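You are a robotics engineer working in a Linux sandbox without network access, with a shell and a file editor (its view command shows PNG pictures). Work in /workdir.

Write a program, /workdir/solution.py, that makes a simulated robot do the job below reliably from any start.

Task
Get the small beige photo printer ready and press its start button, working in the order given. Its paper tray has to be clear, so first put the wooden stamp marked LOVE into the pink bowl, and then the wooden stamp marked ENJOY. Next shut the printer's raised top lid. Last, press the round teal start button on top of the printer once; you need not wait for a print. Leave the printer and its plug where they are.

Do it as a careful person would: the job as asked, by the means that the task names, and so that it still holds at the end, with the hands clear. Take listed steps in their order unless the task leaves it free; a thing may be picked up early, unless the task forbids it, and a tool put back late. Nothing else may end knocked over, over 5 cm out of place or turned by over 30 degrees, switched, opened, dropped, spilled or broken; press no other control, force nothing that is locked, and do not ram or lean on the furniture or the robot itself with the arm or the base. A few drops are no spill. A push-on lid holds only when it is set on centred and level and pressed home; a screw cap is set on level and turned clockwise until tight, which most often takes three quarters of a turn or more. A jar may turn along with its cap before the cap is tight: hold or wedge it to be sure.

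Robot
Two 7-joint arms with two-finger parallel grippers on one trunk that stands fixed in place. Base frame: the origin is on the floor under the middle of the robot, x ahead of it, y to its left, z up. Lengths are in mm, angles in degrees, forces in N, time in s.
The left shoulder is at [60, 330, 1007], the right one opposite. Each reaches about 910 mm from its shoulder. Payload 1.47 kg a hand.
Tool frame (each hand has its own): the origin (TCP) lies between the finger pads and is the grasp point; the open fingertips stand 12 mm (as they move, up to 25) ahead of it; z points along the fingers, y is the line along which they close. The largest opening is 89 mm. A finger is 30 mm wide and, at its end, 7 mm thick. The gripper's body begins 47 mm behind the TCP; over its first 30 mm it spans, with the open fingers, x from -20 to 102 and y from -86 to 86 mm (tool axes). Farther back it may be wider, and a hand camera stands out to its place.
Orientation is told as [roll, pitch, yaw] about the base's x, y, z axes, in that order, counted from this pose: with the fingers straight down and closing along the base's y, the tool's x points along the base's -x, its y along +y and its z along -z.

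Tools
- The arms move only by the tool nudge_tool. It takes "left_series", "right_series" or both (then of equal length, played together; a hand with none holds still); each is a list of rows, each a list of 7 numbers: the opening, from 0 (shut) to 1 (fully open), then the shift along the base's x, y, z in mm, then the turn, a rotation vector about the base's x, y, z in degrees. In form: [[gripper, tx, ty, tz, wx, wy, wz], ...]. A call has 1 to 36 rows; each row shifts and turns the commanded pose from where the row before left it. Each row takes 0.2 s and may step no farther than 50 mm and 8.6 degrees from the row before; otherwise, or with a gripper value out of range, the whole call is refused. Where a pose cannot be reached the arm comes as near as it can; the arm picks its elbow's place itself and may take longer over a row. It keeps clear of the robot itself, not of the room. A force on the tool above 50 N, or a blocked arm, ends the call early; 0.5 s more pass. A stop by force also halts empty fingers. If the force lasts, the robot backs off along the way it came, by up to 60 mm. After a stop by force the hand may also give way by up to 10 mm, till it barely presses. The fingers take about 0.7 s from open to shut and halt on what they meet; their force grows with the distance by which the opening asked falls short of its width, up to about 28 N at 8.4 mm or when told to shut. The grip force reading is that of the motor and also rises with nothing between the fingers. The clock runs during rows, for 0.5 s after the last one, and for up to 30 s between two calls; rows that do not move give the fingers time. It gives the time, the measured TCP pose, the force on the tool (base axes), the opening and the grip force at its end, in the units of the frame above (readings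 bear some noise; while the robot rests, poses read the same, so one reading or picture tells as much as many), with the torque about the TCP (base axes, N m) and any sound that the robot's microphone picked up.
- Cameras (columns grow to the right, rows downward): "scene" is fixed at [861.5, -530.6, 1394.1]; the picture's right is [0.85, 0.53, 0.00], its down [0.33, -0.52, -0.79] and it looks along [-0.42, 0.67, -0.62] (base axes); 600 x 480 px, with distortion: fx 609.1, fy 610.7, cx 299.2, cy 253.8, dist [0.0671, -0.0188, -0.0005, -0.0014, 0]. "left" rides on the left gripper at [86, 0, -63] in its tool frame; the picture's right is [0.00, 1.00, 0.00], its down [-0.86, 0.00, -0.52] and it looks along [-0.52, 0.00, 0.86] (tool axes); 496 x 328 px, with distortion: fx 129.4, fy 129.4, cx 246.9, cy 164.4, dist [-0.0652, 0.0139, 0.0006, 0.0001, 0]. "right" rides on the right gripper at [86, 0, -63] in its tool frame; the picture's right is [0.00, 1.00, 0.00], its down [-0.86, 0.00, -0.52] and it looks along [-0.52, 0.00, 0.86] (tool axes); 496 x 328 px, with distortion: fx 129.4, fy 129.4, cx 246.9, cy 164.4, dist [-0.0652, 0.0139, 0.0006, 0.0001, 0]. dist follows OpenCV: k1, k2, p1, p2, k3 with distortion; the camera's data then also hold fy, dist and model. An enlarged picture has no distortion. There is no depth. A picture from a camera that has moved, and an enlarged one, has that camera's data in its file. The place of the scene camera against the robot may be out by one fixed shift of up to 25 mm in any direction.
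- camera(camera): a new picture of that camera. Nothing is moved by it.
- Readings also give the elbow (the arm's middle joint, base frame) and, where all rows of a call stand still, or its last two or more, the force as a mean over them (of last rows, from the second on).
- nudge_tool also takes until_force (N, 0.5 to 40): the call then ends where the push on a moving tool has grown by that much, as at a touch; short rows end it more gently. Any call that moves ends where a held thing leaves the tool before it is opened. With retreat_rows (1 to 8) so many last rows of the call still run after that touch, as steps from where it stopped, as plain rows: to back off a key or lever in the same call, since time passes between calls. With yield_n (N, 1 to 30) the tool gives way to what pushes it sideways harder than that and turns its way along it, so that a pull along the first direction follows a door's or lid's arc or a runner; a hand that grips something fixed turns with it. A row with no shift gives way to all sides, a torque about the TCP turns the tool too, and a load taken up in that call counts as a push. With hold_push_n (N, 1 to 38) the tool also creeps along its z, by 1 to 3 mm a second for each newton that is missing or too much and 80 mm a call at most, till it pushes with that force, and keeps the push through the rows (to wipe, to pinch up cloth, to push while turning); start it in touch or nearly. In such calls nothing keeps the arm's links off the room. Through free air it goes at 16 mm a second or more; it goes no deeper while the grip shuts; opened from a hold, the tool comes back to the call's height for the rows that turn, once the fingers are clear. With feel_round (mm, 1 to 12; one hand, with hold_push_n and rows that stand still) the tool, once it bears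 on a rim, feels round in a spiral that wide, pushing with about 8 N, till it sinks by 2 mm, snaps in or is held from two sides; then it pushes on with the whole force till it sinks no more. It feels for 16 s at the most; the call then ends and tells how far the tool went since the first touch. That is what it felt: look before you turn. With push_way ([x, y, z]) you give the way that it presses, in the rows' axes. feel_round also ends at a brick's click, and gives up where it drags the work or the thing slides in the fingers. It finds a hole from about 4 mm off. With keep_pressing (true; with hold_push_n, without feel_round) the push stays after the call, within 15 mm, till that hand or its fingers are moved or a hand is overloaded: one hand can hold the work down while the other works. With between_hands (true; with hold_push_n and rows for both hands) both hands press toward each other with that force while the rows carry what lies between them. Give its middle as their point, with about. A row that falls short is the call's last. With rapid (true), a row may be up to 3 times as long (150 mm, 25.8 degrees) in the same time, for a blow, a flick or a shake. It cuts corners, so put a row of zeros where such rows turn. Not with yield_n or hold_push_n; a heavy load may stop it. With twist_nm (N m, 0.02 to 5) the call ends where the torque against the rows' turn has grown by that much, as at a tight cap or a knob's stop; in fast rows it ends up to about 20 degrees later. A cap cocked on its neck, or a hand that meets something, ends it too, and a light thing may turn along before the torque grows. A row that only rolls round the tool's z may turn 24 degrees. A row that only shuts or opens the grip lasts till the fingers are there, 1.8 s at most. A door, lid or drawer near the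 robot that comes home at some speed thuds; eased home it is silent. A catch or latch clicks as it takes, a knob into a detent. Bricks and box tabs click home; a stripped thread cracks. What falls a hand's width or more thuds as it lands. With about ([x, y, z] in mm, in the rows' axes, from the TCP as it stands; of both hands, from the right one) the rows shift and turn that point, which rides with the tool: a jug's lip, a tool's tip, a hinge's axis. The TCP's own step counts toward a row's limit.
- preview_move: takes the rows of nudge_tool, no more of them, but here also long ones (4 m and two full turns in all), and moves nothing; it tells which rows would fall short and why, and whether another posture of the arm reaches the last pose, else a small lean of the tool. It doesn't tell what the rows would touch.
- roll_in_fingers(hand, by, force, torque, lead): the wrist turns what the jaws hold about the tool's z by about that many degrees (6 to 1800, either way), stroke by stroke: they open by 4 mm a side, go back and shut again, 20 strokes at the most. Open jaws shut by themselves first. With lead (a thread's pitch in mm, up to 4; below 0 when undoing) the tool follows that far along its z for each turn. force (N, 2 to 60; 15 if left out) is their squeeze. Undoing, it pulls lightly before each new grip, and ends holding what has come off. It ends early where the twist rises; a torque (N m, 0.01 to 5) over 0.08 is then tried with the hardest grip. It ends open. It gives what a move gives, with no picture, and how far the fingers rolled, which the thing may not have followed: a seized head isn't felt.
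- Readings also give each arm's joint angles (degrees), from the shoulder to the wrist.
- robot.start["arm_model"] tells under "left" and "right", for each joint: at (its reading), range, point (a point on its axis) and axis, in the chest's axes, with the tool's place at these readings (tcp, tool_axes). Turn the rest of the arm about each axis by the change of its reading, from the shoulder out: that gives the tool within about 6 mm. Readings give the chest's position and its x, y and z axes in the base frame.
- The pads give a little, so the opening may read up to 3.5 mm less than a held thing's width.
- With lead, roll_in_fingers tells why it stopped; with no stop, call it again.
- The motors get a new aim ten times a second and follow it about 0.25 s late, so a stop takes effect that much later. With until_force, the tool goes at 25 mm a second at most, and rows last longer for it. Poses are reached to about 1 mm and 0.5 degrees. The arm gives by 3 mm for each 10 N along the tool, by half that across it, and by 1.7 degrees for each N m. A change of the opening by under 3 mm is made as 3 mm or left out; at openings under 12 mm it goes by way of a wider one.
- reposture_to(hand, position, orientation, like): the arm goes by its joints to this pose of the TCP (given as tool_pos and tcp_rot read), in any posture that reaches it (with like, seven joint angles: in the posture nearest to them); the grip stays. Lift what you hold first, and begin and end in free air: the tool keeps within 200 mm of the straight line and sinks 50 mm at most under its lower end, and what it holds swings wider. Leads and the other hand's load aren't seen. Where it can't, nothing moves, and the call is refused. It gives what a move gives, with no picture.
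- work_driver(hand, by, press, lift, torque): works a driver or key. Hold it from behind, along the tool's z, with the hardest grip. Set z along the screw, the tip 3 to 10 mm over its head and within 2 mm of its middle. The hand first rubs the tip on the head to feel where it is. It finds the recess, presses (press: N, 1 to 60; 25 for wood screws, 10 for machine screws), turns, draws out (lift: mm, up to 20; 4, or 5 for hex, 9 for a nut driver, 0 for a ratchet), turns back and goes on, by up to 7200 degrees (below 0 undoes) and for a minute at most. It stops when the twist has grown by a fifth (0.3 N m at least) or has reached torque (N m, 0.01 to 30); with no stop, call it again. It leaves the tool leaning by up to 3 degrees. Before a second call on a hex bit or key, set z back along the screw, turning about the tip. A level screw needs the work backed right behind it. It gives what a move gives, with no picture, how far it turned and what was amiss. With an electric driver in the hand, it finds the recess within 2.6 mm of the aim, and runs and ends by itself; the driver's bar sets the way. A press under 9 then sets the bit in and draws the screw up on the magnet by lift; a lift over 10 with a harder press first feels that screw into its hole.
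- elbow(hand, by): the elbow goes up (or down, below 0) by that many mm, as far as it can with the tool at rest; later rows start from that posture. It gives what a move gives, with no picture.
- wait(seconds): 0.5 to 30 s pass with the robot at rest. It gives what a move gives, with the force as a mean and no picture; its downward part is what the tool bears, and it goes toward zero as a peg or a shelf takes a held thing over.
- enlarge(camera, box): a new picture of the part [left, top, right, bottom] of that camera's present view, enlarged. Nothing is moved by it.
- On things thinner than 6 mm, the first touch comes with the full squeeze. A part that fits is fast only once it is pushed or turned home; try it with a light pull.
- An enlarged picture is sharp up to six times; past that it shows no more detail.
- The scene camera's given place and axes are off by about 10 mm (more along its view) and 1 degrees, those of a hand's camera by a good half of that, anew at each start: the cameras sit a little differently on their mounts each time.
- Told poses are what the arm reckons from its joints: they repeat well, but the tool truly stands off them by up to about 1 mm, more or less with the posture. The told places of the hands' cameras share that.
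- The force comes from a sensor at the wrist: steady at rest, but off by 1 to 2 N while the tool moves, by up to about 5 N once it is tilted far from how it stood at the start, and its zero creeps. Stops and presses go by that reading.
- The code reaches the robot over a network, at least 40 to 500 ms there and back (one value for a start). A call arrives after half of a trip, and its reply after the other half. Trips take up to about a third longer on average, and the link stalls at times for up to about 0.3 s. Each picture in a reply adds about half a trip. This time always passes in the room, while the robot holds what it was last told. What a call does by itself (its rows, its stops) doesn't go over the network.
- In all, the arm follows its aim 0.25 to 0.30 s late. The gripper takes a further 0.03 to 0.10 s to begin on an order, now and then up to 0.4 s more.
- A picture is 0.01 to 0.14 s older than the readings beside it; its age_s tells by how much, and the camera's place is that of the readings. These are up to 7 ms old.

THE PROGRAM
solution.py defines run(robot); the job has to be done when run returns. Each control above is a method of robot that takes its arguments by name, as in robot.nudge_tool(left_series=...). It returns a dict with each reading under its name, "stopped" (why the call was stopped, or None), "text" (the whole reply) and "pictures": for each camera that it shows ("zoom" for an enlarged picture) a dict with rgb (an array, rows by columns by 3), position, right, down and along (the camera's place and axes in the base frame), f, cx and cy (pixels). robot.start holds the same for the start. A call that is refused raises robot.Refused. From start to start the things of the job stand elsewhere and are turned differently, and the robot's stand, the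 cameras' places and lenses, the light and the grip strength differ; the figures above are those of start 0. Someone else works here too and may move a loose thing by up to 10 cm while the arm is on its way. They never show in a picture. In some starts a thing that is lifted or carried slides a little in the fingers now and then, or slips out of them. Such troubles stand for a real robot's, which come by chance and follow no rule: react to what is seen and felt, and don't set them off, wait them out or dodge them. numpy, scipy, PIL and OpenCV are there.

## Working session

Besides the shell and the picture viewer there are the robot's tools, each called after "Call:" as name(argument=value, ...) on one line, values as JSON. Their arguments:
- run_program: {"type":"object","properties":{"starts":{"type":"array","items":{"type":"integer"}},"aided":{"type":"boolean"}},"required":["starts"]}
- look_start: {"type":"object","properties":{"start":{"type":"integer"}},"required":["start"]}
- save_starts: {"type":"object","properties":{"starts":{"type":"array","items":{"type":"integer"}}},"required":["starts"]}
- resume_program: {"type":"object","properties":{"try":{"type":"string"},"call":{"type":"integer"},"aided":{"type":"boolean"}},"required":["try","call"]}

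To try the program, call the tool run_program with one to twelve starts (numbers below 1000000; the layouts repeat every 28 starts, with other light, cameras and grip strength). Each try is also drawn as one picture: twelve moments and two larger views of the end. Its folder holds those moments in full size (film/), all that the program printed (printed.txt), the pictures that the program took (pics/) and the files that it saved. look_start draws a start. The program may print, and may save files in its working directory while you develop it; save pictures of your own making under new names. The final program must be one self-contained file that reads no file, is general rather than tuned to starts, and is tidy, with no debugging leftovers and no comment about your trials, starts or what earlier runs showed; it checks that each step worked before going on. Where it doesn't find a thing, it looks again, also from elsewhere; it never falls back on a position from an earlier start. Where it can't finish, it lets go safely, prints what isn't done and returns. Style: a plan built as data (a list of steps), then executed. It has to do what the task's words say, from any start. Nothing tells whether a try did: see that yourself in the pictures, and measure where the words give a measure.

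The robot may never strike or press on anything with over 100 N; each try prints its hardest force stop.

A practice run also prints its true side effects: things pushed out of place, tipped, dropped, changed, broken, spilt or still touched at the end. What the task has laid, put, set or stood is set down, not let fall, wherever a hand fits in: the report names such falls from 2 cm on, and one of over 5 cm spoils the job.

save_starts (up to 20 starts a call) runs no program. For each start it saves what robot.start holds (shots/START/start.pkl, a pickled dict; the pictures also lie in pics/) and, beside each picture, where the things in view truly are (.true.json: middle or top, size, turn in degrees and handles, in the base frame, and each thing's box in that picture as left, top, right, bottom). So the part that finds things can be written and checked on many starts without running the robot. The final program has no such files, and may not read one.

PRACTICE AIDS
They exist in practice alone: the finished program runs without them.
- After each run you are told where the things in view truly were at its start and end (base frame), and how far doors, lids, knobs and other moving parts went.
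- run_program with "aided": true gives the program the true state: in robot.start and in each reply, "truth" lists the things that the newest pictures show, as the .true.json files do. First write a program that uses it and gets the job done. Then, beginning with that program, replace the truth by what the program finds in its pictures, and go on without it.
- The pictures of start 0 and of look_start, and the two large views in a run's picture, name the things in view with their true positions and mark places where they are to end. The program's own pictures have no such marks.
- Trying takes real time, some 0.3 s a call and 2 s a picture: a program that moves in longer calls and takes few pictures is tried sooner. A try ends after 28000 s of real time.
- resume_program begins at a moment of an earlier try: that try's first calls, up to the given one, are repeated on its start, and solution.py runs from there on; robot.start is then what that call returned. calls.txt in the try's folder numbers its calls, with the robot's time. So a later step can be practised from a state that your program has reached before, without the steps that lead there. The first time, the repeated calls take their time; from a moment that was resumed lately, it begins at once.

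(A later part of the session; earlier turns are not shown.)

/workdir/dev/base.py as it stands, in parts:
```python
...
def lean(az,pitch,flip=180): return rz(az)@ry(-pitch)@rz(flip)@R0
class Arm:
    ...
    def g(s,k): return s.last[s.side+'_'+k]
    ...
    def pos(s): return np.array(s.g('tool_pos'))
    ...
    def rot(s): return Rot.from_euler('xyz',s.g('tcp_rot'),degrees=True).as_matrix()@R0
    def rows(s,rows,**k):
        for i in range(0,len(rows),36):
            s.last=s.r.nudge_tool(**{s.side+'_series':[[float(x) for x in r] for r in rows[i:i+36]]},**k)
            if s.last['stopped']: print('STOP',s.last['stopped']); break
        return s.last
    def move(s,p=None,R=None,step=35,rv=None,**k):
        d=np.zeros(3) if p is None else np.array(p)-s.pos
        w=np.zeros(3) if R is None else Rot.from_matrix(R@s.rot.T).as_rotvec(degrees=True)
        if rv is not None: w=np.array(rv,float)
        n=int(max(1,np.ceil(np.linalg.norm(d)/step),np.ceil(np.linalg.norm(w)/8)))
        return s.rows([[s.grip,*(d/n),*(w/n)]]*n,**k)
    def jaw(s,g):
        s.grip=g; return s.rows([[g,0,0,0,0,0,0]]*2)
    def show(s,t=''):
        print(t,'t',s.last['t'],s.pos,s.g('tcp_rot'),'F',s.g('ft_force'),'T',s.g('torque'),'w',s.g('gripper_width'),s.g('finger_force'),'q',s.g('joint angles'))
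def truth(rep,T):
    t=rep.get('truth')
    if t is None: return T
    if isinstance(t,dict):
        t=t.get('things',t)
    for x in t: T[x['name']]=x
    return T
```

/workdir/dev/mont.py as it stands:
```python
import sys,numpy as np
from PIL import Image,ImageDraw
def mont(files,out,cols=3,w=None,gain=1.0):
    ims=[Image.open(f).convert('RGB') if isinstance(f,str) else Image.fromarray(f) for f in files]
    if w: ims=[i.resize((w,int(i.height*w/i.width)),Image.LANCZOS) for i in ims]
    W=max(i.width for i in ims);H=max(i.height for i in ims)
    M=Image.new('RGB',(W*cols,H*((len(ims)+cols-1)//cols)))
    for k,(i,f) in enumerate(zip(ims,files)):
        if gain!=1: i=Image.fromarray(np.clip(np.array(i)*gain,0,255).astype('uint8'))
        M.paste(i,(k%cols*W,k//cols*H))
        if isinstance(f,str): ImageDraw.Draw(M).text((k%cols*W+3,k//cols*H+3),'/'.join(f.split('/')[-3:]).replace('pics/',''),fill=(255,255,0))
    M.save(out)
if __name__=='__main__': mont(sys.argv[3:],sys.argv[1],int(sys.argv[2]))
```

View /tmp/m.png

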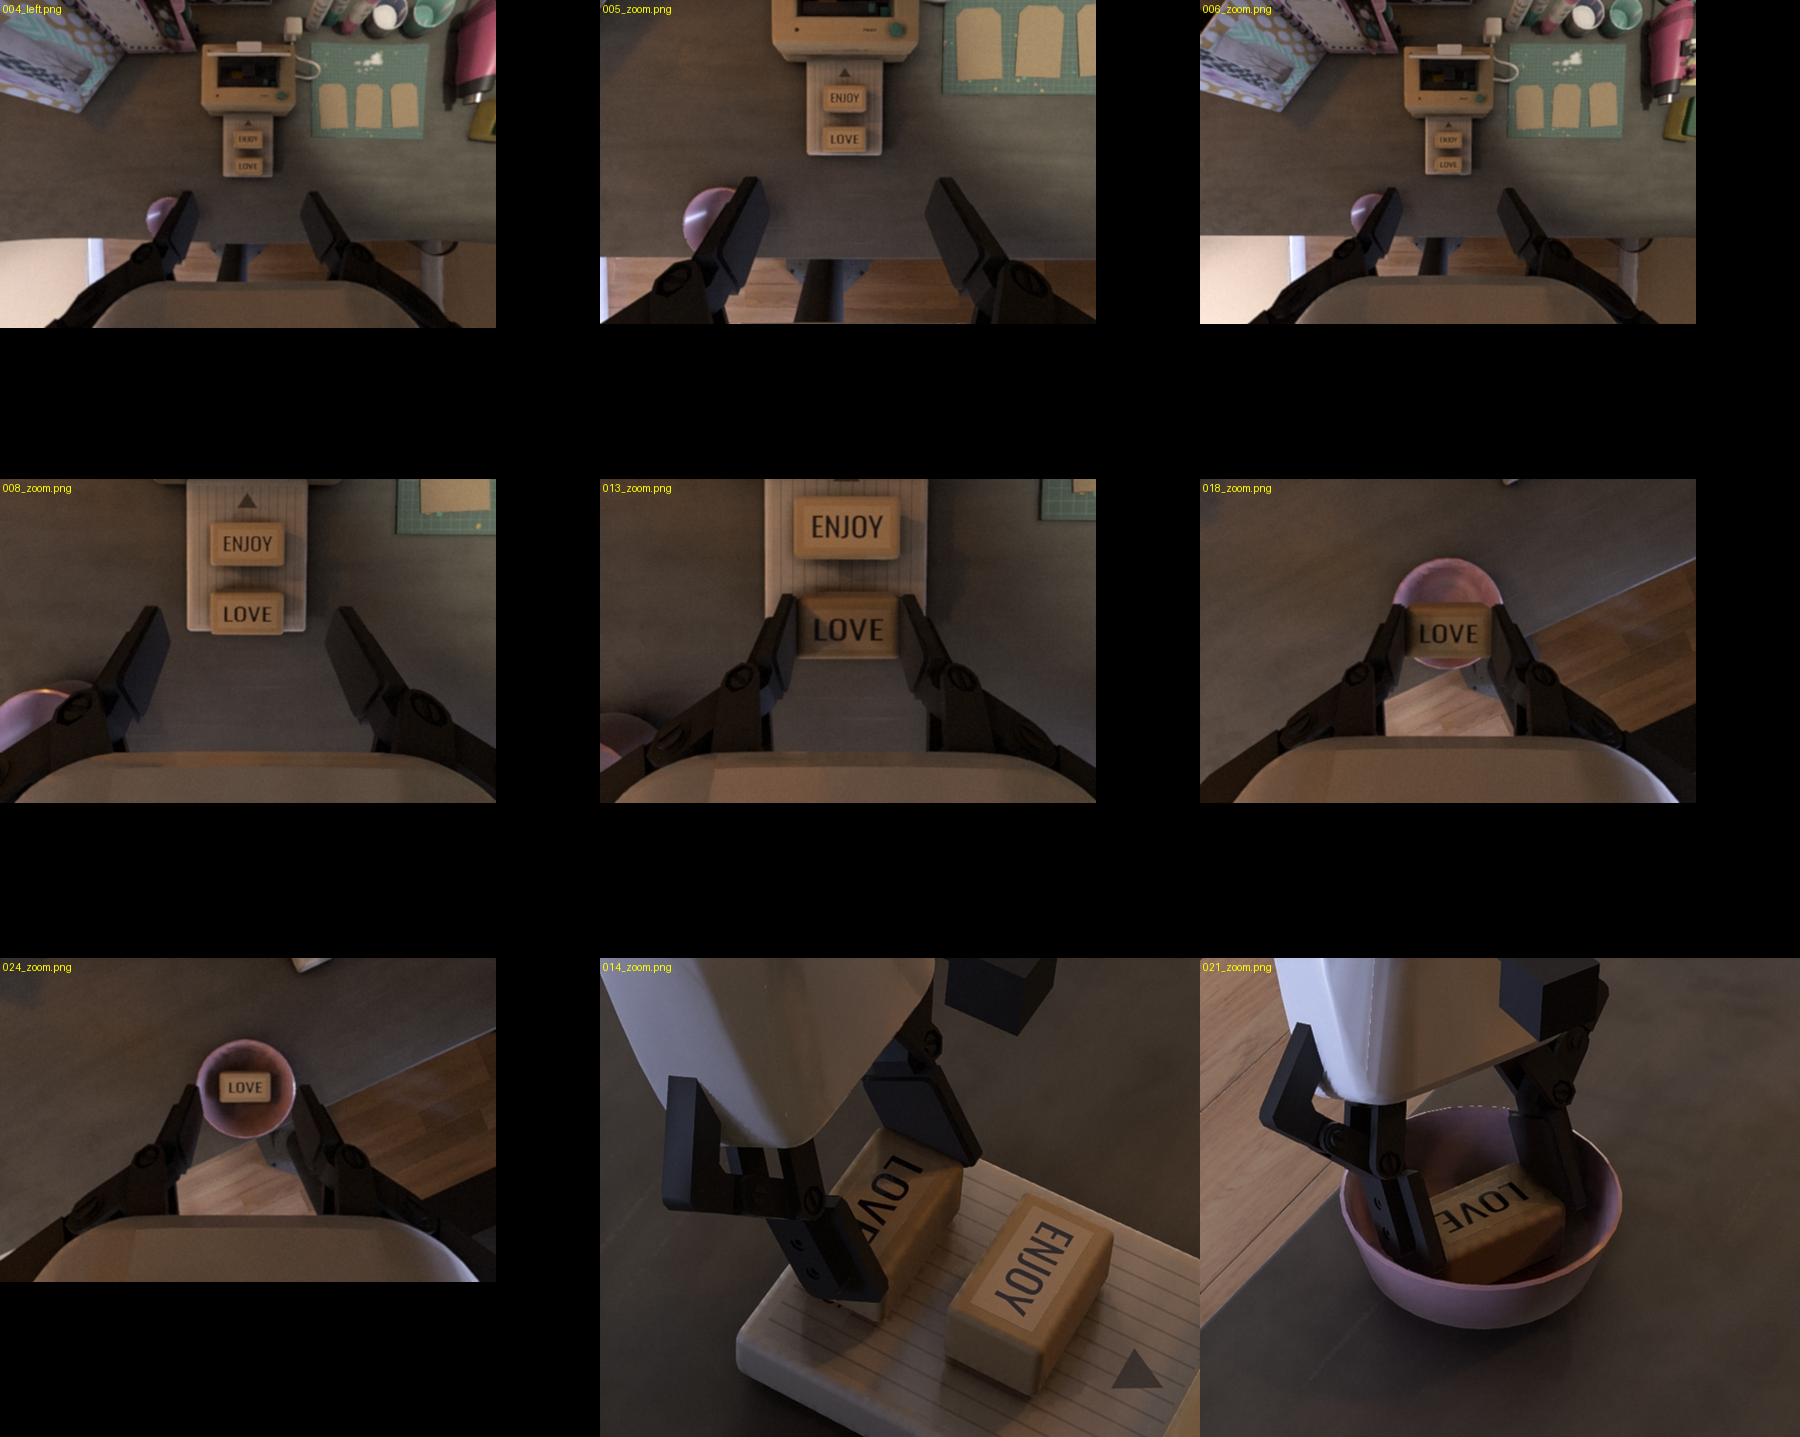

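```bash
cd /workdir
cat dev/base.py > solution.py; cat >> solution.py <<'E'
def run(robot):
    T=truth(robot.start,{})
    L=Arm(robot,'left'); R=Arm(robot,'right')
    def tr(cam,*names):
        r=robot.camera(camera=cam); truth(r,T)
        for n in names: print('   ',{k:v for k,v in T[n].items() if k in('name','centre','yaw','tilt','foot_top_z','now')})
    L.move([450,150,1080],rv=[0,0,180])
    az=-20; u=np.array([np.cos(np.radians(az)),np.sin(np.radians(az)),0])
    for name,off in(('love stamp',17),('enjoy stamp',-18)):
        st=np.array(T[name]['centre'])
        L.grip=0.9
        L.move(st+[0,0,70],lean(0,30))
        L.move(st+[-4,0,24],step=15)
        L.jaw(0); L.show('grip')
        L.move(L.pos+[0,0,40],step=15)
        b=np.array(T['pink bead bowl']['centre'])
        for o in ([8,12,15,off] if off>0 else [off]):
            p=b+u*(o-4); p[2]=845
            L.move([p[0],p[1],max(845,L.pos[2])],lean(az,30)); L.move(p)
            L.move(L.pos+[0,0,-50],step=2,until_force=1.5); L.show('touch %d'%o)
            tr('left',name,'pink bead bowl')
            if o!=off: L.move(L.pos+[0,0,30]); b=np.array(T['pink bead bowl']['centre'])
        robot.enlarge(camera='scene',box=[260,220,380,340])
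        L.jaw(0.71); L.show('open')
        L.move(L.pos+[0,0,70],step=15)
        tr('left','love stamp','enjoy stamp','pink bead bowl')
        robot.enlarge(camera='scene',box=[260,220,380,340])
    L.move([450,250,1050])
    lid=T['printer lid']; pv=np.array(lid['pivot']); key=np.array(T['print key']['handles'][0])
    R.grip=0
    R.move([450,-200,1080],rv=[0,0,-180])
    R.move(pv+[-100,0,150],lean(10,30)); R.show('look')
    robot.enlarge(camera='right',box=[150,80,350,230])
    R.move(pv+[-45,0,90]); R.show('above')
    for i in range(14):
        R.move(R.pos+[0,0,-6],step=3,until_force=8); R.show('lid'); tr('right','printer lid'); print([l for l in R.last['text'].split('\n') if 'sound' in l or 'hear' in l])
        if R.last['stopped']: break
    robot.enlarge(camera='scene',box=[380,330,560,480])
    R.move(R.pos+[0,0,50]); tr('right','printer lid')
    R.move(key+[0,0,50]); 
    robot.enlarge(camera='right',box=[150,80,350,230])
    R.move(key+[0,0,33]); 
    for i in range(14):
        R.rows([[0,0,0,-1,0,0,0]]+[[0,0,0,0,0,0,0]]*2); R.show('key'); tr('right','print key'); print([l for l in R.last['text'].split('\n') if 'sound' in l or 'hear' in l])
        if abs(R.g('ft_force')[2])>12: break
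    robot.enlarge(camera='scene',box=[380,330,560,480])
    R.move(R.pos+[-30,0,80])
    robot.enlarge(camera='right',box=[150,80,350,230])
    print(robot.wait(seconds=3)['text'][-300:])
    robot.enlarge(camera='right',box=[150,80,350,230])
E
```

```text
(no output)
```

Call:
run_program(starts=[0], aided=true)

```text
start 0: the program ran to its end; ended at 121 s after 110 calls; force stops 1, the hardest at 53 N; side effects: none; picture: runs/004_start0/film.png
truly, at the start (base frame, mm): love stamp middle [640.0, -80.0, 799.0], turned -90.0 degrees; pink bead bowl middle [516.0, 95.0, 780.0], turned -46.0 degrees; enjoy stamp middle [695.0, -80.0, 799.0], turned -90.0 degrees; printer lid middle [839.0, -80.0, 859.0], turned to 44.7 degrees (shut 0.0, open 100.0); print key middle [776.0, -142.0, 831.0], slid to -0.0 (shut 0.0, open 3.0)
truly, at the end (base frame, mm): love stamp middle [526.0, 91.0, 781.0], turned -109.0 degrees; pink bead bowl middle [518.0, 95.0, 780.0], turned -46.0 degrees; enjoy stamp middle [499.0, 101.0, 801.0], turned -107.0 degrees; printer lid middle [828.0, -80.0, 832.0], turned to -0.0 degrees (shut 0.0, open 100.0); print key middle [777.0, -142.0, 831.0], slid to -0.0 (shut 0.0, open 3.0); photo printer middle [750.0, -80.0, 794.0], turned -90.0 degrees; photo printer cord middle [872.0, -205.0, 781.0]; blank chipboard tag middle [788.0, -290.0, 764.0], turned -87.0 degrees; photo printer plug middle [951.0, -180.0, 781.0], turned -90.0 degrees; lid middle [996.0, -240.0, 856.0], turned -112.0 degrees; white paint bottle middle [996.0, -240.0, 810.0], turned -112.0 degrees; blank chipboard tag middle [792.0, -385.0, 764.0], turned -92.0 degrees; craft mat middle [830.0, -385.0, 761.0], turned -90.0 degrees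; lid middle [1012.0, -286.0, 856.0], turned -80.0 degrees; lid middle [990.0, -332.0, 856.0], turned -59.0 degrees; journal card middle [937.0, 101.0, 848.0], turned -86.0 degrees
truly, parts that move: printer lid turns from 0 (shut) to 100 (open) degrees: 44.7 at the start, -0 to 45 on the way, -0 at the end; print key slides from 0 (shut) to 3 (open) mm: -0 at the start, -0 to 3 on the way, -0 at the end; pink page turns from 0 (shut) to 186 (open) degrees: 10.6 at the start, 10.6 to 10.6 on the way, 10.6 at the end; teal page turns from 0 (shut) to 182 (open) degrees: 6.8 at the start, 6.8 to 6.8 on the way, 6.8 at the end; gold dotted page turns from 0 (shut) to 178 (open) degrees: 3.2 at the start, 3.2 to 3.2 on the way, 3.2 at the end; album cover turns from 0 (shut) to 194 (open) degrees: 139.3 at the start, 139.3 to 139.3 on the way, 139.3 at the end
, 0.4] T [-0.03, 0.01, 0.02] w 0.0 22.1 q [20.0, 41.6, -6.1, 88.5, 1.8, 18.3, 5.0]
    {'name': 'print key', 'centre': [777.0, -142.0, 831.0], 'now': -0.0}
[]
key t 103.9 [ 776.2 -142.5  861.9] [0.0, 32.0, -169.9] F [0.1, 0.1, 1.0] T [-0.02, 0.03, 0.03] w 0.0 21.9 q [20.0, 41.7, -6.1, 88.5, 1.8, 18.2, 5.0]
    {'name': 'print key', 'centre': [777.0, -142.0, 831.0], 'now': 0.6}
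[]
key t 105.3 [ 776.4 -142.3  861. ] [0.0, 32.0, -169.9] F [0.0, 0.1, 1.4] T [-0.03, 0.02, 0.03] w 0.0 21.7 q [20.0, 41.7, -6.1, 88.5, 1.8, 18.1, 5.0]
    {'name': 'print key', 'centre': [777.0, -142.0, 830.0], 'now': 1.5}
[]
key t 106.7 [ 776.2 -142.5  860.2] [0.0, 32.0, -169.9] F [0.3, 0.1, 2.1] T [-0.03, 0.07, 0.03] w 0.0 21.9 q [20.0, 41.8, -6.1, 88.5, 1.8, 18.0, 5.0]
    {'name': 'print key', 'centre': [777.0, -142.0, 829.0], 'now': 2.2}
['heard: click']
key t 108.0 [ 776.2 -142.4  859.2] [0.0, 32.0, -169.9] F [0.1, 0.0, 2.6] T [-0.02, 0.03, 0.03] w 0.0 22.4 q [20.0, 41.9, -6.1, 88.5, 1.8, 17.9, 5.0]
    {'name': 'print key', 'centre': [777.0, -142.0, 828.0], 'now': 3.0}
[]
key t 109.4 [ 776.1 -142.4  859.1] [0.0, 32.0, -169.9] F [-0.6, -0.1, 3.6] T [-0.04, 0.05, 0.02] w 0.0 22.4 q [20.0, 41.9, -6.1, 88.5, 1.8, 17.9, 5.0]
    {'name': 'print key', 'centre': [777.0, -142.0, 828.0], 'now': 3.0}
[]
key t 110.8 [ 776.1 -142.4  859.1] [0.0, 32.1, -169.9] F [-1.2, -0.4, 4.8] T [-0.03, 0.08, 0.04] w 0.0 22.3 q [20.0, 41.9, -6.1, 88.6, 1.8, 17.8, 5.0]
    {'name': 'print key', 'centre': [777.0, -142.0, 828.0], 'now': 3.0}
[]
key t 112.2 [ 776.1 -142.4  859.1] [0.0, 32.1, -169.9] F [-2.0, -0.5, 5.9] T [-0.04, 0.09, 0.03] w 0.0 22.4 q [20.0, 41.9, -6.1, 88.6, 1.8, 17.7, 5.0]
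    {'name': 'print key', 'centre': [777.0, -142.0, 828.0], 'now': 3.0}
[]
key t 113.5 [ 776.1 -142.4  859. ] [0.0, 32.1, -169.9] F [-2.6, -0.8, 6.9] T [-0.03, 0.11, 0.04] w 0.0 22.3 q [20.0, 41.9, -6.1, 88.6, 1.8, 17.7, 5.0]
    {'name': 'print key', 'centre': [777.0, -142.0, 828.0], 'now': 3.0}
[]
key t 114.9 [ 776.1 -142.4  859. ] [0.0, 32.1, -169.9] F [-3.3, -0.9, 8.0] T [-0.05, 0.13, 0.04] w 0.0 21.9 q [20.0, 41.9, -6.1, 88.6, 1.8, 17.6, 5.0]
    {'name': 'print key', 'centre': [777.0, -142.0, 828.0], 'now': 3.0}
[]
04, 0.05, 0.01]
right_gripper_width: 0.0
right_finger_force: 20.0
right_joint angles: [22.2, 30.1, -7.5, 95.0, 0.5, 23.4, 6.3]
right_elbow: [240.2, -264.1, 1234.0]
chest position: [0.1, -0.2, 1006.8]
chest axes: [[1.0, 0.0, 0.0], [0.0, 1.0, 0.0], [0.0, 0.0, 1.0]]
stops so far: 1, the hardest at 53 N
```

```bash
cd /workdir/runs/004_start0; grep -v '^\[\]' printed.txt | sed 's/ q \[.*//' | cut -c1-200 | head -66; cd pics; ls *zoom.png; python3 ../../../dev/mont.py /tmp/m.png 3 $(ls *zoom.png | sed -n '2,5p;6p;9,10p') $(ls *left.png | tail -1)
```

```text
grip t 12.9 [635.6 -80.9 822. ] [0.0, 30.1, -180.0] F [-1.4, -1.2, 1.2] T [0.15, -0.05, 0.05] w 58.0 27.9
STOP stopped in row 21 (left hand): the force on the tool changed by as much as was asked; the commanded pose now lies on the row's line, as far along as the tool got
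touch 8 t 21.9 [520.2  94.5 805.5] [-0.3, 30.3, 159.8] F [-1.3, -1.0, 0.7] T [0.16, -0.08, 0.07] w 58.0 27.5
    {'name': 'love stamp', 'centre': [524.0, 93.0, 782.0], 'yaw': -110.0, 'tilt': 0, 'foot_top_z': [768.0, 796.0]}
    {'name': 'pink bead bowl', 'centre': [516.0, 95.0, 780.0], 'yaw': -47.0, 'tilt': 0, 'foot_top_z': [760.0, 801.0]}
STOP stopped in row 21 (left hand): the force on the tool changed by as much as was asked; the commanded pose now lies on the row's line, as far along as the tool got
touch 12 t 29.4 [522.9  92.2 807.3] [0.2, 30.0, 160.0] F [-1.4, -0.7, 0.7] T [0.11, -0.09, 0.06] w 58.0 27.5
    {'name': 'love stamp', 'centre': [527.0, 91.0, 784.0], 'yaw': -110.0, 'tilt': 0, 'foot_top_z': [770.0, 798.0]}
    {'name': 'pink bead bowl', 'centre': [517.0, 95.0, 780.0], 'yaw': -45.0, 'tilt': 0, 'foot_top_z': [760.0, 801.0]}
STOP stopped in row 17 (left hand): the force on the tool changed by as much as was asked; the commanded pose now lies on the row's line, as far along as the tool got
touch 15 t 36.4 [527.7  90.8 815.5] [-0.1, 29.6, 160.4] F [-1.5, -0.7, 0.7] T [0.12, -0.11, 0.05] w 58.0 27.9
    {'name': 'love stamp', 'centre': [531.0, 90.0, 792.0], 'yaw': -110.0, 'tilt': 0, 'foot_top_z': [778.0, 806.0]}
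    {'name': 'pink bead bowl', 'centre': [517.0, 95.0, 780.0], 'yaw': -45.0, 'tilt': 0, 'foot_top_z': [760.0, 801.0]}
STOP stopped in row 16 (left hand): the force on the tool changed by as much as was asked; the commanded pose now lies on the row's line, as far along as the tool got
touch 17 t 42.8 [529.4  90.2 817.3] [-0.2, 30.3, 159.8] F [-1.4, -0.8, 0.5] T [0.13, -0.1, 0.07] w 58.0 28.3
    {'name': 'love stamp', 'centre': [533.0, 89.0, 794.0], 'yaw': -110.0, 'tilt': 0, 'foot_top_z': [780.0, 809.0]}
    {'name': 'pink bead bowl', 'centre': [518.0, 95.0, 780.0], 'yaw': -46.0, 'tilt': 0, 'foot_top_z': [760.0, 801.0]}
open t 44.3 [529.6  90.3 817.4] [-0.2, 30.3, 159.8] F [-1.3, -0.7, 0.8] T [0.11, -0.1, 0.05] w 62.8 0.0
    {'name': 'love stamp', 'centre': [512.0, 95.0, 784.0], 'yaw': -108.0, 'tilt': 57, 'foot_top_z': [762.0, 806.0]}
    {'name': 'enjoy stamp', 'centre': [695.0, -80.0, 799.0], 'yaw': -90.0, 'tilt': 0, 'foot_top_z': [785.0, 813.0]}
    {'name': 'pink bead bowl', 'centre': [518.0, 95.0, 780.0], 'yaw': -46.0, 'tilt': 0, 'foot_top_z': [760.0, 801.0]}
grip t 52.9 [690.7 -79.4 823.9] [-0.1, 29.9, -180.0] F [-1.0, -1.1, 1.1] T [0.15, -0.05, 0.05] w 58.0 28.1
STOP stopped in row 3 (left hand): the force on the tool changed by as much as was asked; the commanded pose now lies on the row's line, as far along as the tool got
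touch -18 t 58.9 [498.2 102.  845. ] [0.0, 30.1, 159.9] F [-1.5, -0.7, 1.6] T [0.12, -0.11, 0.08] w 58.0 27.6
    {'name': 'enjoy stamp', 'centre': [502.0, 101.0, 820.0], 'yaw': -110.0, 'tilt': 0, 'foot_top_z': [806.0, 834.0]}
    {'name': 'pink bead bowl', 'centre': [518.0, 95.0, 780.0], 'yaw': -46.0, 'tilt': 0, 'foot_top_z': [760.0, 801.0]}
open t 61.1 [498.2 102.  845. ] [0.0, 30.1, 159.9] F [-1.3, -0.8, 1.2] T [0.14, -0.08, 0.06] w 62.8 0.1
    {'name': 'love stamp', 'centre': [526.0, 91.0, 781.0], 'yaw': -109.0, 'tilt': 14, 'foot_top_z': [763.0, 798.0]}
    {'name': 'enjoy stamp', 'centre': [499.0, 101.0, 801.0], 'yaw': -107.0, 'tilt': 34, 'foot_top_z': [780.0, 823.0]}
    {'name': 'pink bead bowl', 'centre': [518.0, 95.0, 780.0], 'yaw': -46.0, 'tilt': 0, 'foot_top_z': [760.0, 801.0]}
look t 73.0 [765.7 -80.7 982. ] [0.0, 30.2, -170.0] F [0.2, -0.1, 0.4] T [0.0, 0.05, 0.04] w 0.0 20.2
above t 75.3 [820.5 -79.5 920. ] [0.2, 30.2, -169.8] F [-1.5, 1.4, 1.6] T [-0.02, 0.04, 0.01] w 0.0 20.2
lid t 76.3 [820.3 -79.6 919.7] [0.2, 30.4, -169.8] F [-5.2, 0.7, 7.4] T [-0.02, 0.12, 0.0] w 0.0 19.8
    {'name': 'printer lid', 'centre': [839.0, -80.0, 859.0], 'now': 44.8}
lid t 77.5 [820.2 -79.6 919.5] [0.2, 30.6, -169.8] F [-9.0, -0.9, 12.7] T [-0.08, 0.21, 0.0] w 0.0 22.2
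    {'name': 'printer lid', 'centre': [839.0, -80.0, 859.0], 'now': 44.7}
lid t 78.7 [819.6 -79.9 919.1] [0.1, 30.8, -169.8] F [-12.4, -1.9, 17.6] T [-0.08, 0.31, 0.01] w 0.0 22.4
    {'name': 'printer lid', 'centre': [838.0, -80.0, 859.0], 'now': 44.1}
lid t 79.9 [819.4 -79.9 918.9] [0.1, 31.0, -169.8] F [-16.0, -3.0, 22.4] T [-0.12, 0.35, 0.01] w 0.0 21.0
    {'name': 'printer lid', 'centre': [838.0, -80.0, 859.0], 'now': 43.9}
lid t 81.0 [818.8 -79.6 893.4] [0.2, 29.8, -169.8] F [-10.4, -0.9, 7.2] T [-0.09, 0.27, 0.0] w 0.0 19.7
    {'name': 'printer lid', 'centre': [851.0, -80.0, 844.0], 'now': -0.0}
['heard: thud']
lid t 82.3 [819.1 -79.7 893.3] [0.2, 30.1, -169.8] F [-12.7, -1.5, 12.2] T [-0.11, 0.33, 0.0] w 0.0 22.3
    {'name': 'printer lid', 'centre': [851.0, -80.0, 844.0], 'now': -0.0}
lid t 83.5 [818.8 -79.7 893.1] [0.1, 30.4, -169.8] F [-15.4, -2.1, 16.8] T [-0.11, 0.37, -0.01] w 0.0 22.0
    {'name': 'printer lid', 'centre': [851.0, -80.0, 844.0], 'now': -0.0}
lid t 84.7 [819.2 -79.6 893.3] [0.1, 30.7, -169.8] F [-18.1, -3.2, 22.3] T [-0.13, 0.43, -0.01] w 0.0 22.2
    {'name': 'printer lid', 'centre': [851.0, -80.0, 844.0], 'now': -0.0}
lid t 85.9 [819.3 -79.6 893.3] [0.1, 31.0, -169.8] F [-20.9, -4.3, 28.0] T [-0.17, 0.5, -0.01] w 0.0 22.3
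    {'name': 'printer lid', 'centre': [851.0, -80.0, 844.0], 'now': -0.0}
lid t 87.1 [820.3 -79.4 893.7] [0.1, 31.4, -169.9] F [-23.6, -5.4, 33.8] T [-0.23, 0.52, -0.01] w 0.0 22.1
    {'name': 'printer lid', 'centre': [852.0, -80.0, 844.0], 'now': -0.0}
lid t 88.2 [820.  -79.3 893.5] [0.1, 31.6, -169.9] F [-25.8, -6.6, 38.3] T [-0.21, 0.6, -0.02] w 0.0 22.5
    {'name': 'printer lid', 'centre': [852.0, -80.0, 844.0], 'now': -0.0}
STOP stopped in row 2 (right hand): the force on the tool passed its limit at 53 N (the readings are from after the stop); the commanded pose is now the measured one
lid t 89.7 [821.3 -81.4 887.6] [0.2, 31.3, -169.9] F [0.4, 0.0, -1.1] T [0.02, -0.01, 0.05] w 0.0 19.8
    {'name': 'printer lid', 'centre': [830.0, -80.0, 834.0], 'now': 0.7}
    {'name': 'printer lid', 'centre': [828.0, -80.0, 832.0], 'now': -0.0}
key t 97.0 [ 776.4 -142.5  866.2] [0.0, 31.9, -169.9] F [-0.1, 0.4, 0.0] T [-0.04, 0.02, 0.01] w 0.0 19.8
    {'name': 'print key', 'centre': [777.0, -142.0, 831.0], 'now': -0.0}
key t 98.4 [ 776.3 -142.4  865.1] [0.0, 31.9, -169.9] F [0.2, 0.4, 0.0] T [-0.04, 0.06, 0.02] w 0.0 19.9
    {'name': 'print key', 'centre': [777.0, -142.0, 831.0], 'now': -0.0}
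key t 99.8 [ 776.  -142.4  864. ] [0.0, 31.9, -169.9] F [0.1, 0.3, 0.0] T [-0.03, 0.04, 0.02] w 0.0 19.9
    {'name': 'print key', 'centre': [777.0, -142.0, 831.0], 'now': -0.0}
key t 101.1 [ 776.2 -142.4  863.1] [0.0, 31.9, -169.9] F [-0.2, 0.2, 0.1] T [-0.03, 0.02, 0.02] w 0.0 20.1
032_zoom.png
036_zoom.png
047_zoom.png
052_zoom.png
057_zoom.png
086_zoom.png
091_zoom.png
124_zoom.png
126_zoom.png
129_zoom.png
```

View /tmp/m.png

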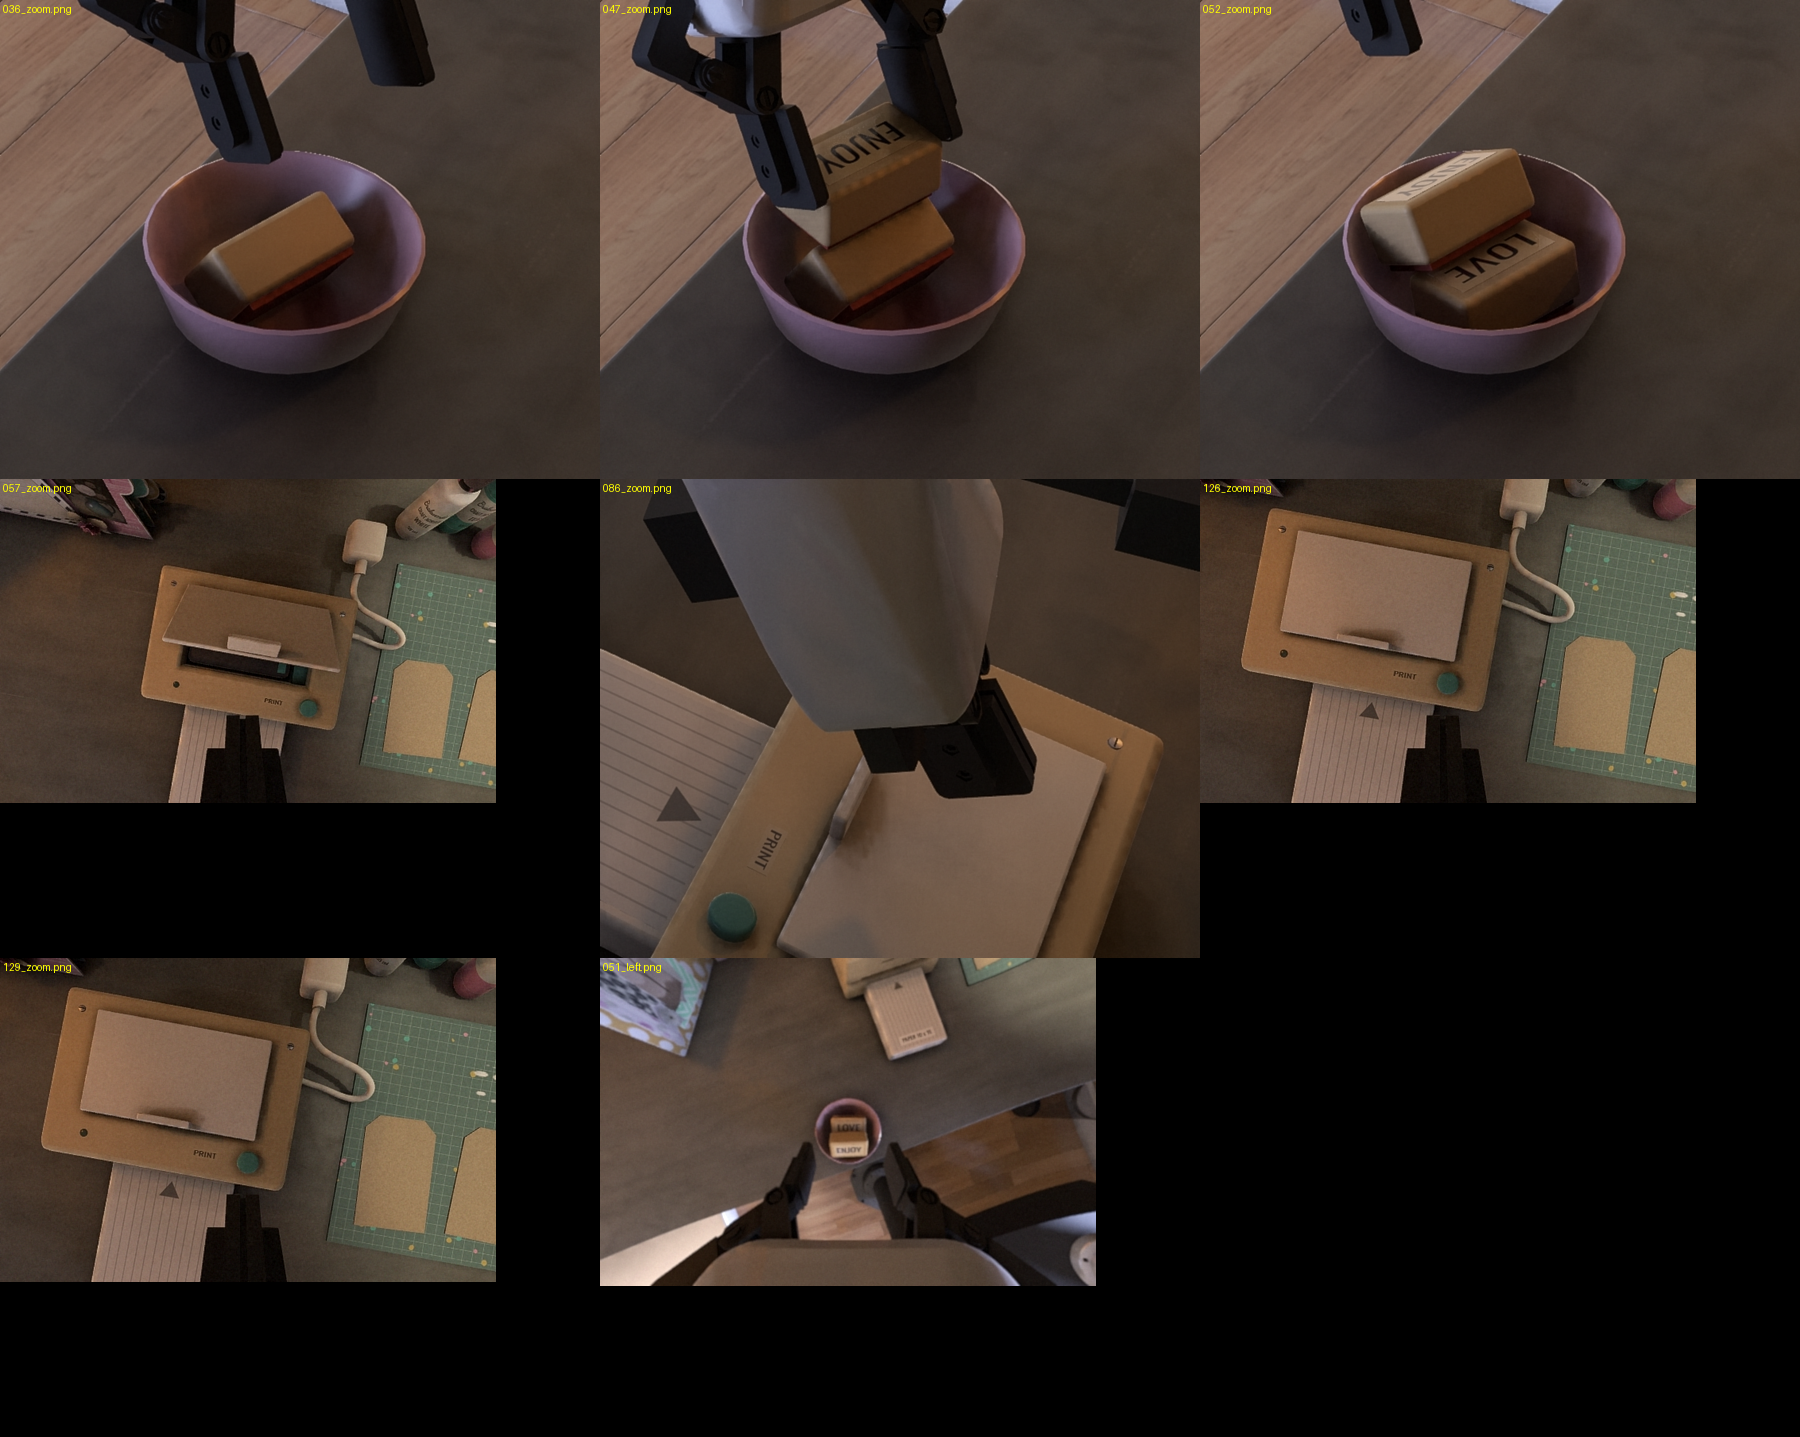

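```bash
cd /workdir
cat dev/base.py > solution.py; cat >> solution.py <<'E'
SH={'left':np.array([60,330,1007.]),'right':np.array([60,-330,1007.])}
def unit(az): return np.array([np.cos(np.radians(az)),np.sin(np.radians(az)),0])
PARAMS=[(35,-12,35,19),(40,-14,40,18),(45,-16,45,17),(30,-12,35,20),(40,-16,35,19),(35,-14,45,17)]
def heard(r): return [l for l in r['text'].split('\n') if 'heard' in l]
def run(robot):
    T=truth(robot.start,{}); D=[]
    L=Arm(robot,'left'); R=Arm(robot,'right')
    def pic(tag,arm,box=None,cam=None):
        cam=cam or arm.side
        r=robot.enlarge(camera=cam,box=box) if box else robot.camera(camera=cam)
        truth(r,T); p=r['pictures']['zoom' if box else cam]
        D.append(dict(tag=tag,pic=p,pos=arm.pos,rot=arm.rot,width=arm.g('gripper_width'),side=arm.side,truth=dict(T)))
    def tr(*names):
        for n in names: print('   ',{k:v for k,v in T[n].items() if k in('name','centre','yaw','tilt','foot_top_z','now')})
    b=np.array(T['pink bead bowl']['centre'])
    P=PARAMS[int(b[0]+b[1])%len(PARAMS)]; print('PARAMS',P)
    n=24
    dl=(np.array([430,200,1080])-L.pos)/n; dr=(np.array([330,-450,1100])-R.pos)/n
    L.last=R.last=robot.nudge_tool(left_series=[[1,*dl,0,0,180/n]]*n,right_series=[[1,*dr,0,0,-180/n]]*n)
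    L.move([500,50,1010],lean(0,30)); pic('survey',L); pic('surveyz',L,[98,20,398,220])
    Z=[128,80,368,240]
    for name,(phi,off),tip in(('love stamp',P[:2],(5,5)),('enjoy stamp',P[2:],(-3,3))):
        st=np.array(T[name]['centre'])
        L.grip=1
        L.move(st+[-20,0,130],lean(0,30)); pic('look',L,Z)
        st=np.array(T[name]['centre'])
        L.move(st+[-10,0,55],lean(0,30)); pic('hover',L,[148,110,348,243])
        st=np.array(T[name]['centre']); yaw=(T[name]['yaw']+180)%180-90
        Rg=lean(yaw,30)
        g=st+unit(yaw)*tip[0]+[0,0,tip[1]]-20*Rg[:,2]
        L.grip=0.9
        L.move(g,Rg,step=15)
        L.jaw(0); L.show('grip')
        L.move(L.pos+[0,0,32],step=15); pic('held',L,[168,140,328,246])
        held=L.rot.T@(np.array(T[name]['centre'])-L.pos); print('held',held.round(1))
        b=np.array(T['pink bead bowl']['centre'])
        az=np.degrees(np.arctan2(b[1]-330,b[0]-60))-10; u=unit(az)
        L.move(np.r_[b[:2]-u[:2]*50,L.pos[2]+10],lean(az,30)); pic('bowl',L,Z); L.show('bowl')
        b=np.array(T['pink bead bowl']['centre'])
        Rp=lean(az,30-phi); c=np.r_[b[:2]+u[:2]*off,830]
        L.move(c-Rp@held,Rp); L.move(c-Rp@held,Rp); pic('over',L,[148,110,348,243]); L.show('over')
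        L.rows([[0,0,0,-2,0,0,0]]*28,until_force=1.5); L.show('touch'); pic('touch',L,[148,110,348,243]); tr(name,'pink bead bowl')
        L.jaw(0.72); print(heard(L.last))
        L.move(L.pos+[0,0,45],step=15)
        L.move(np.r_[b[:2]-u[:2]*30,880],lean(az,30)); pic('placed',L,Z)
        b=np.array(T['pink bead bowl']['centre'])
        for nm in ('love stamp','enjoy stamp'):
            d=np.array(T[nm]['centre'])-b
            print('RES',nm,'u',round(d@u,1),'v',round(d@unit(az+90),1),'z',T[nm]['centre'][2],'tilt',T[nm]['tilt'],T[nm]['foot_top_z'])
    L.move([400,300,1050])
    pv=np.array(T['printer lid']['pivot']); key=np.array(T['print key']['handles'][0])
    az=10; Rl=lean(az,30)
    R.move(pv+[-130,-10,150],Rl); R.show('look'); pic('printer',R,Z)
    R.move(pv+[-110,-10,100],Rl); pic('printer2',R,Z)
    R.grip=0
    corner=Rl@np.array([-15,0,25.])
    def at(th,r=60): return pv+[-r*np.cos(np.radians(th)),-40,r*np.sin(np.radians(th))]-corner
    R.move(at(60)+[0,0,25]); R.move(at(60)); R.show('above')
    for a in (50,40,30,20,10,-3):
        pts=np.array([at(t) for t in np.linspace(a+(10 if a>0 else 13),a,6)])
        R.rows([[0,*d,0,0,0] for d in np.diff(pts,axis=0)],until_force=6); R.show('lid%d'%a); print(heard(R.last))
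        if a in(30,-3) or R.last['stopped']: pic('lid',R,Z); tr('printer lid')
        if R.last['stopped']: break
    R.move(R.pos+[0,0,40]); 
    R.move(pv+[-110,-10,100],Rl); pic('printer3',R,Z); tr('printer lid')
    R.move(key-corner+[0,0,25]); pic('key',R,Z); R.move(key-corner+[0,0,6]);
    R.rows([[0,0,0,-1,0,0,0]]*12+[[0,0,0,8,0,0,0]]*2,until_force=5,retreat_rows=2); R.show('key'); print(heard(R.last))
    R.move(R.pos+[-40,0,70]); pic('end',R,Z)
    pickle.dump(D,open('data.pkl','wb'))
E
```

```text
(no output)
```

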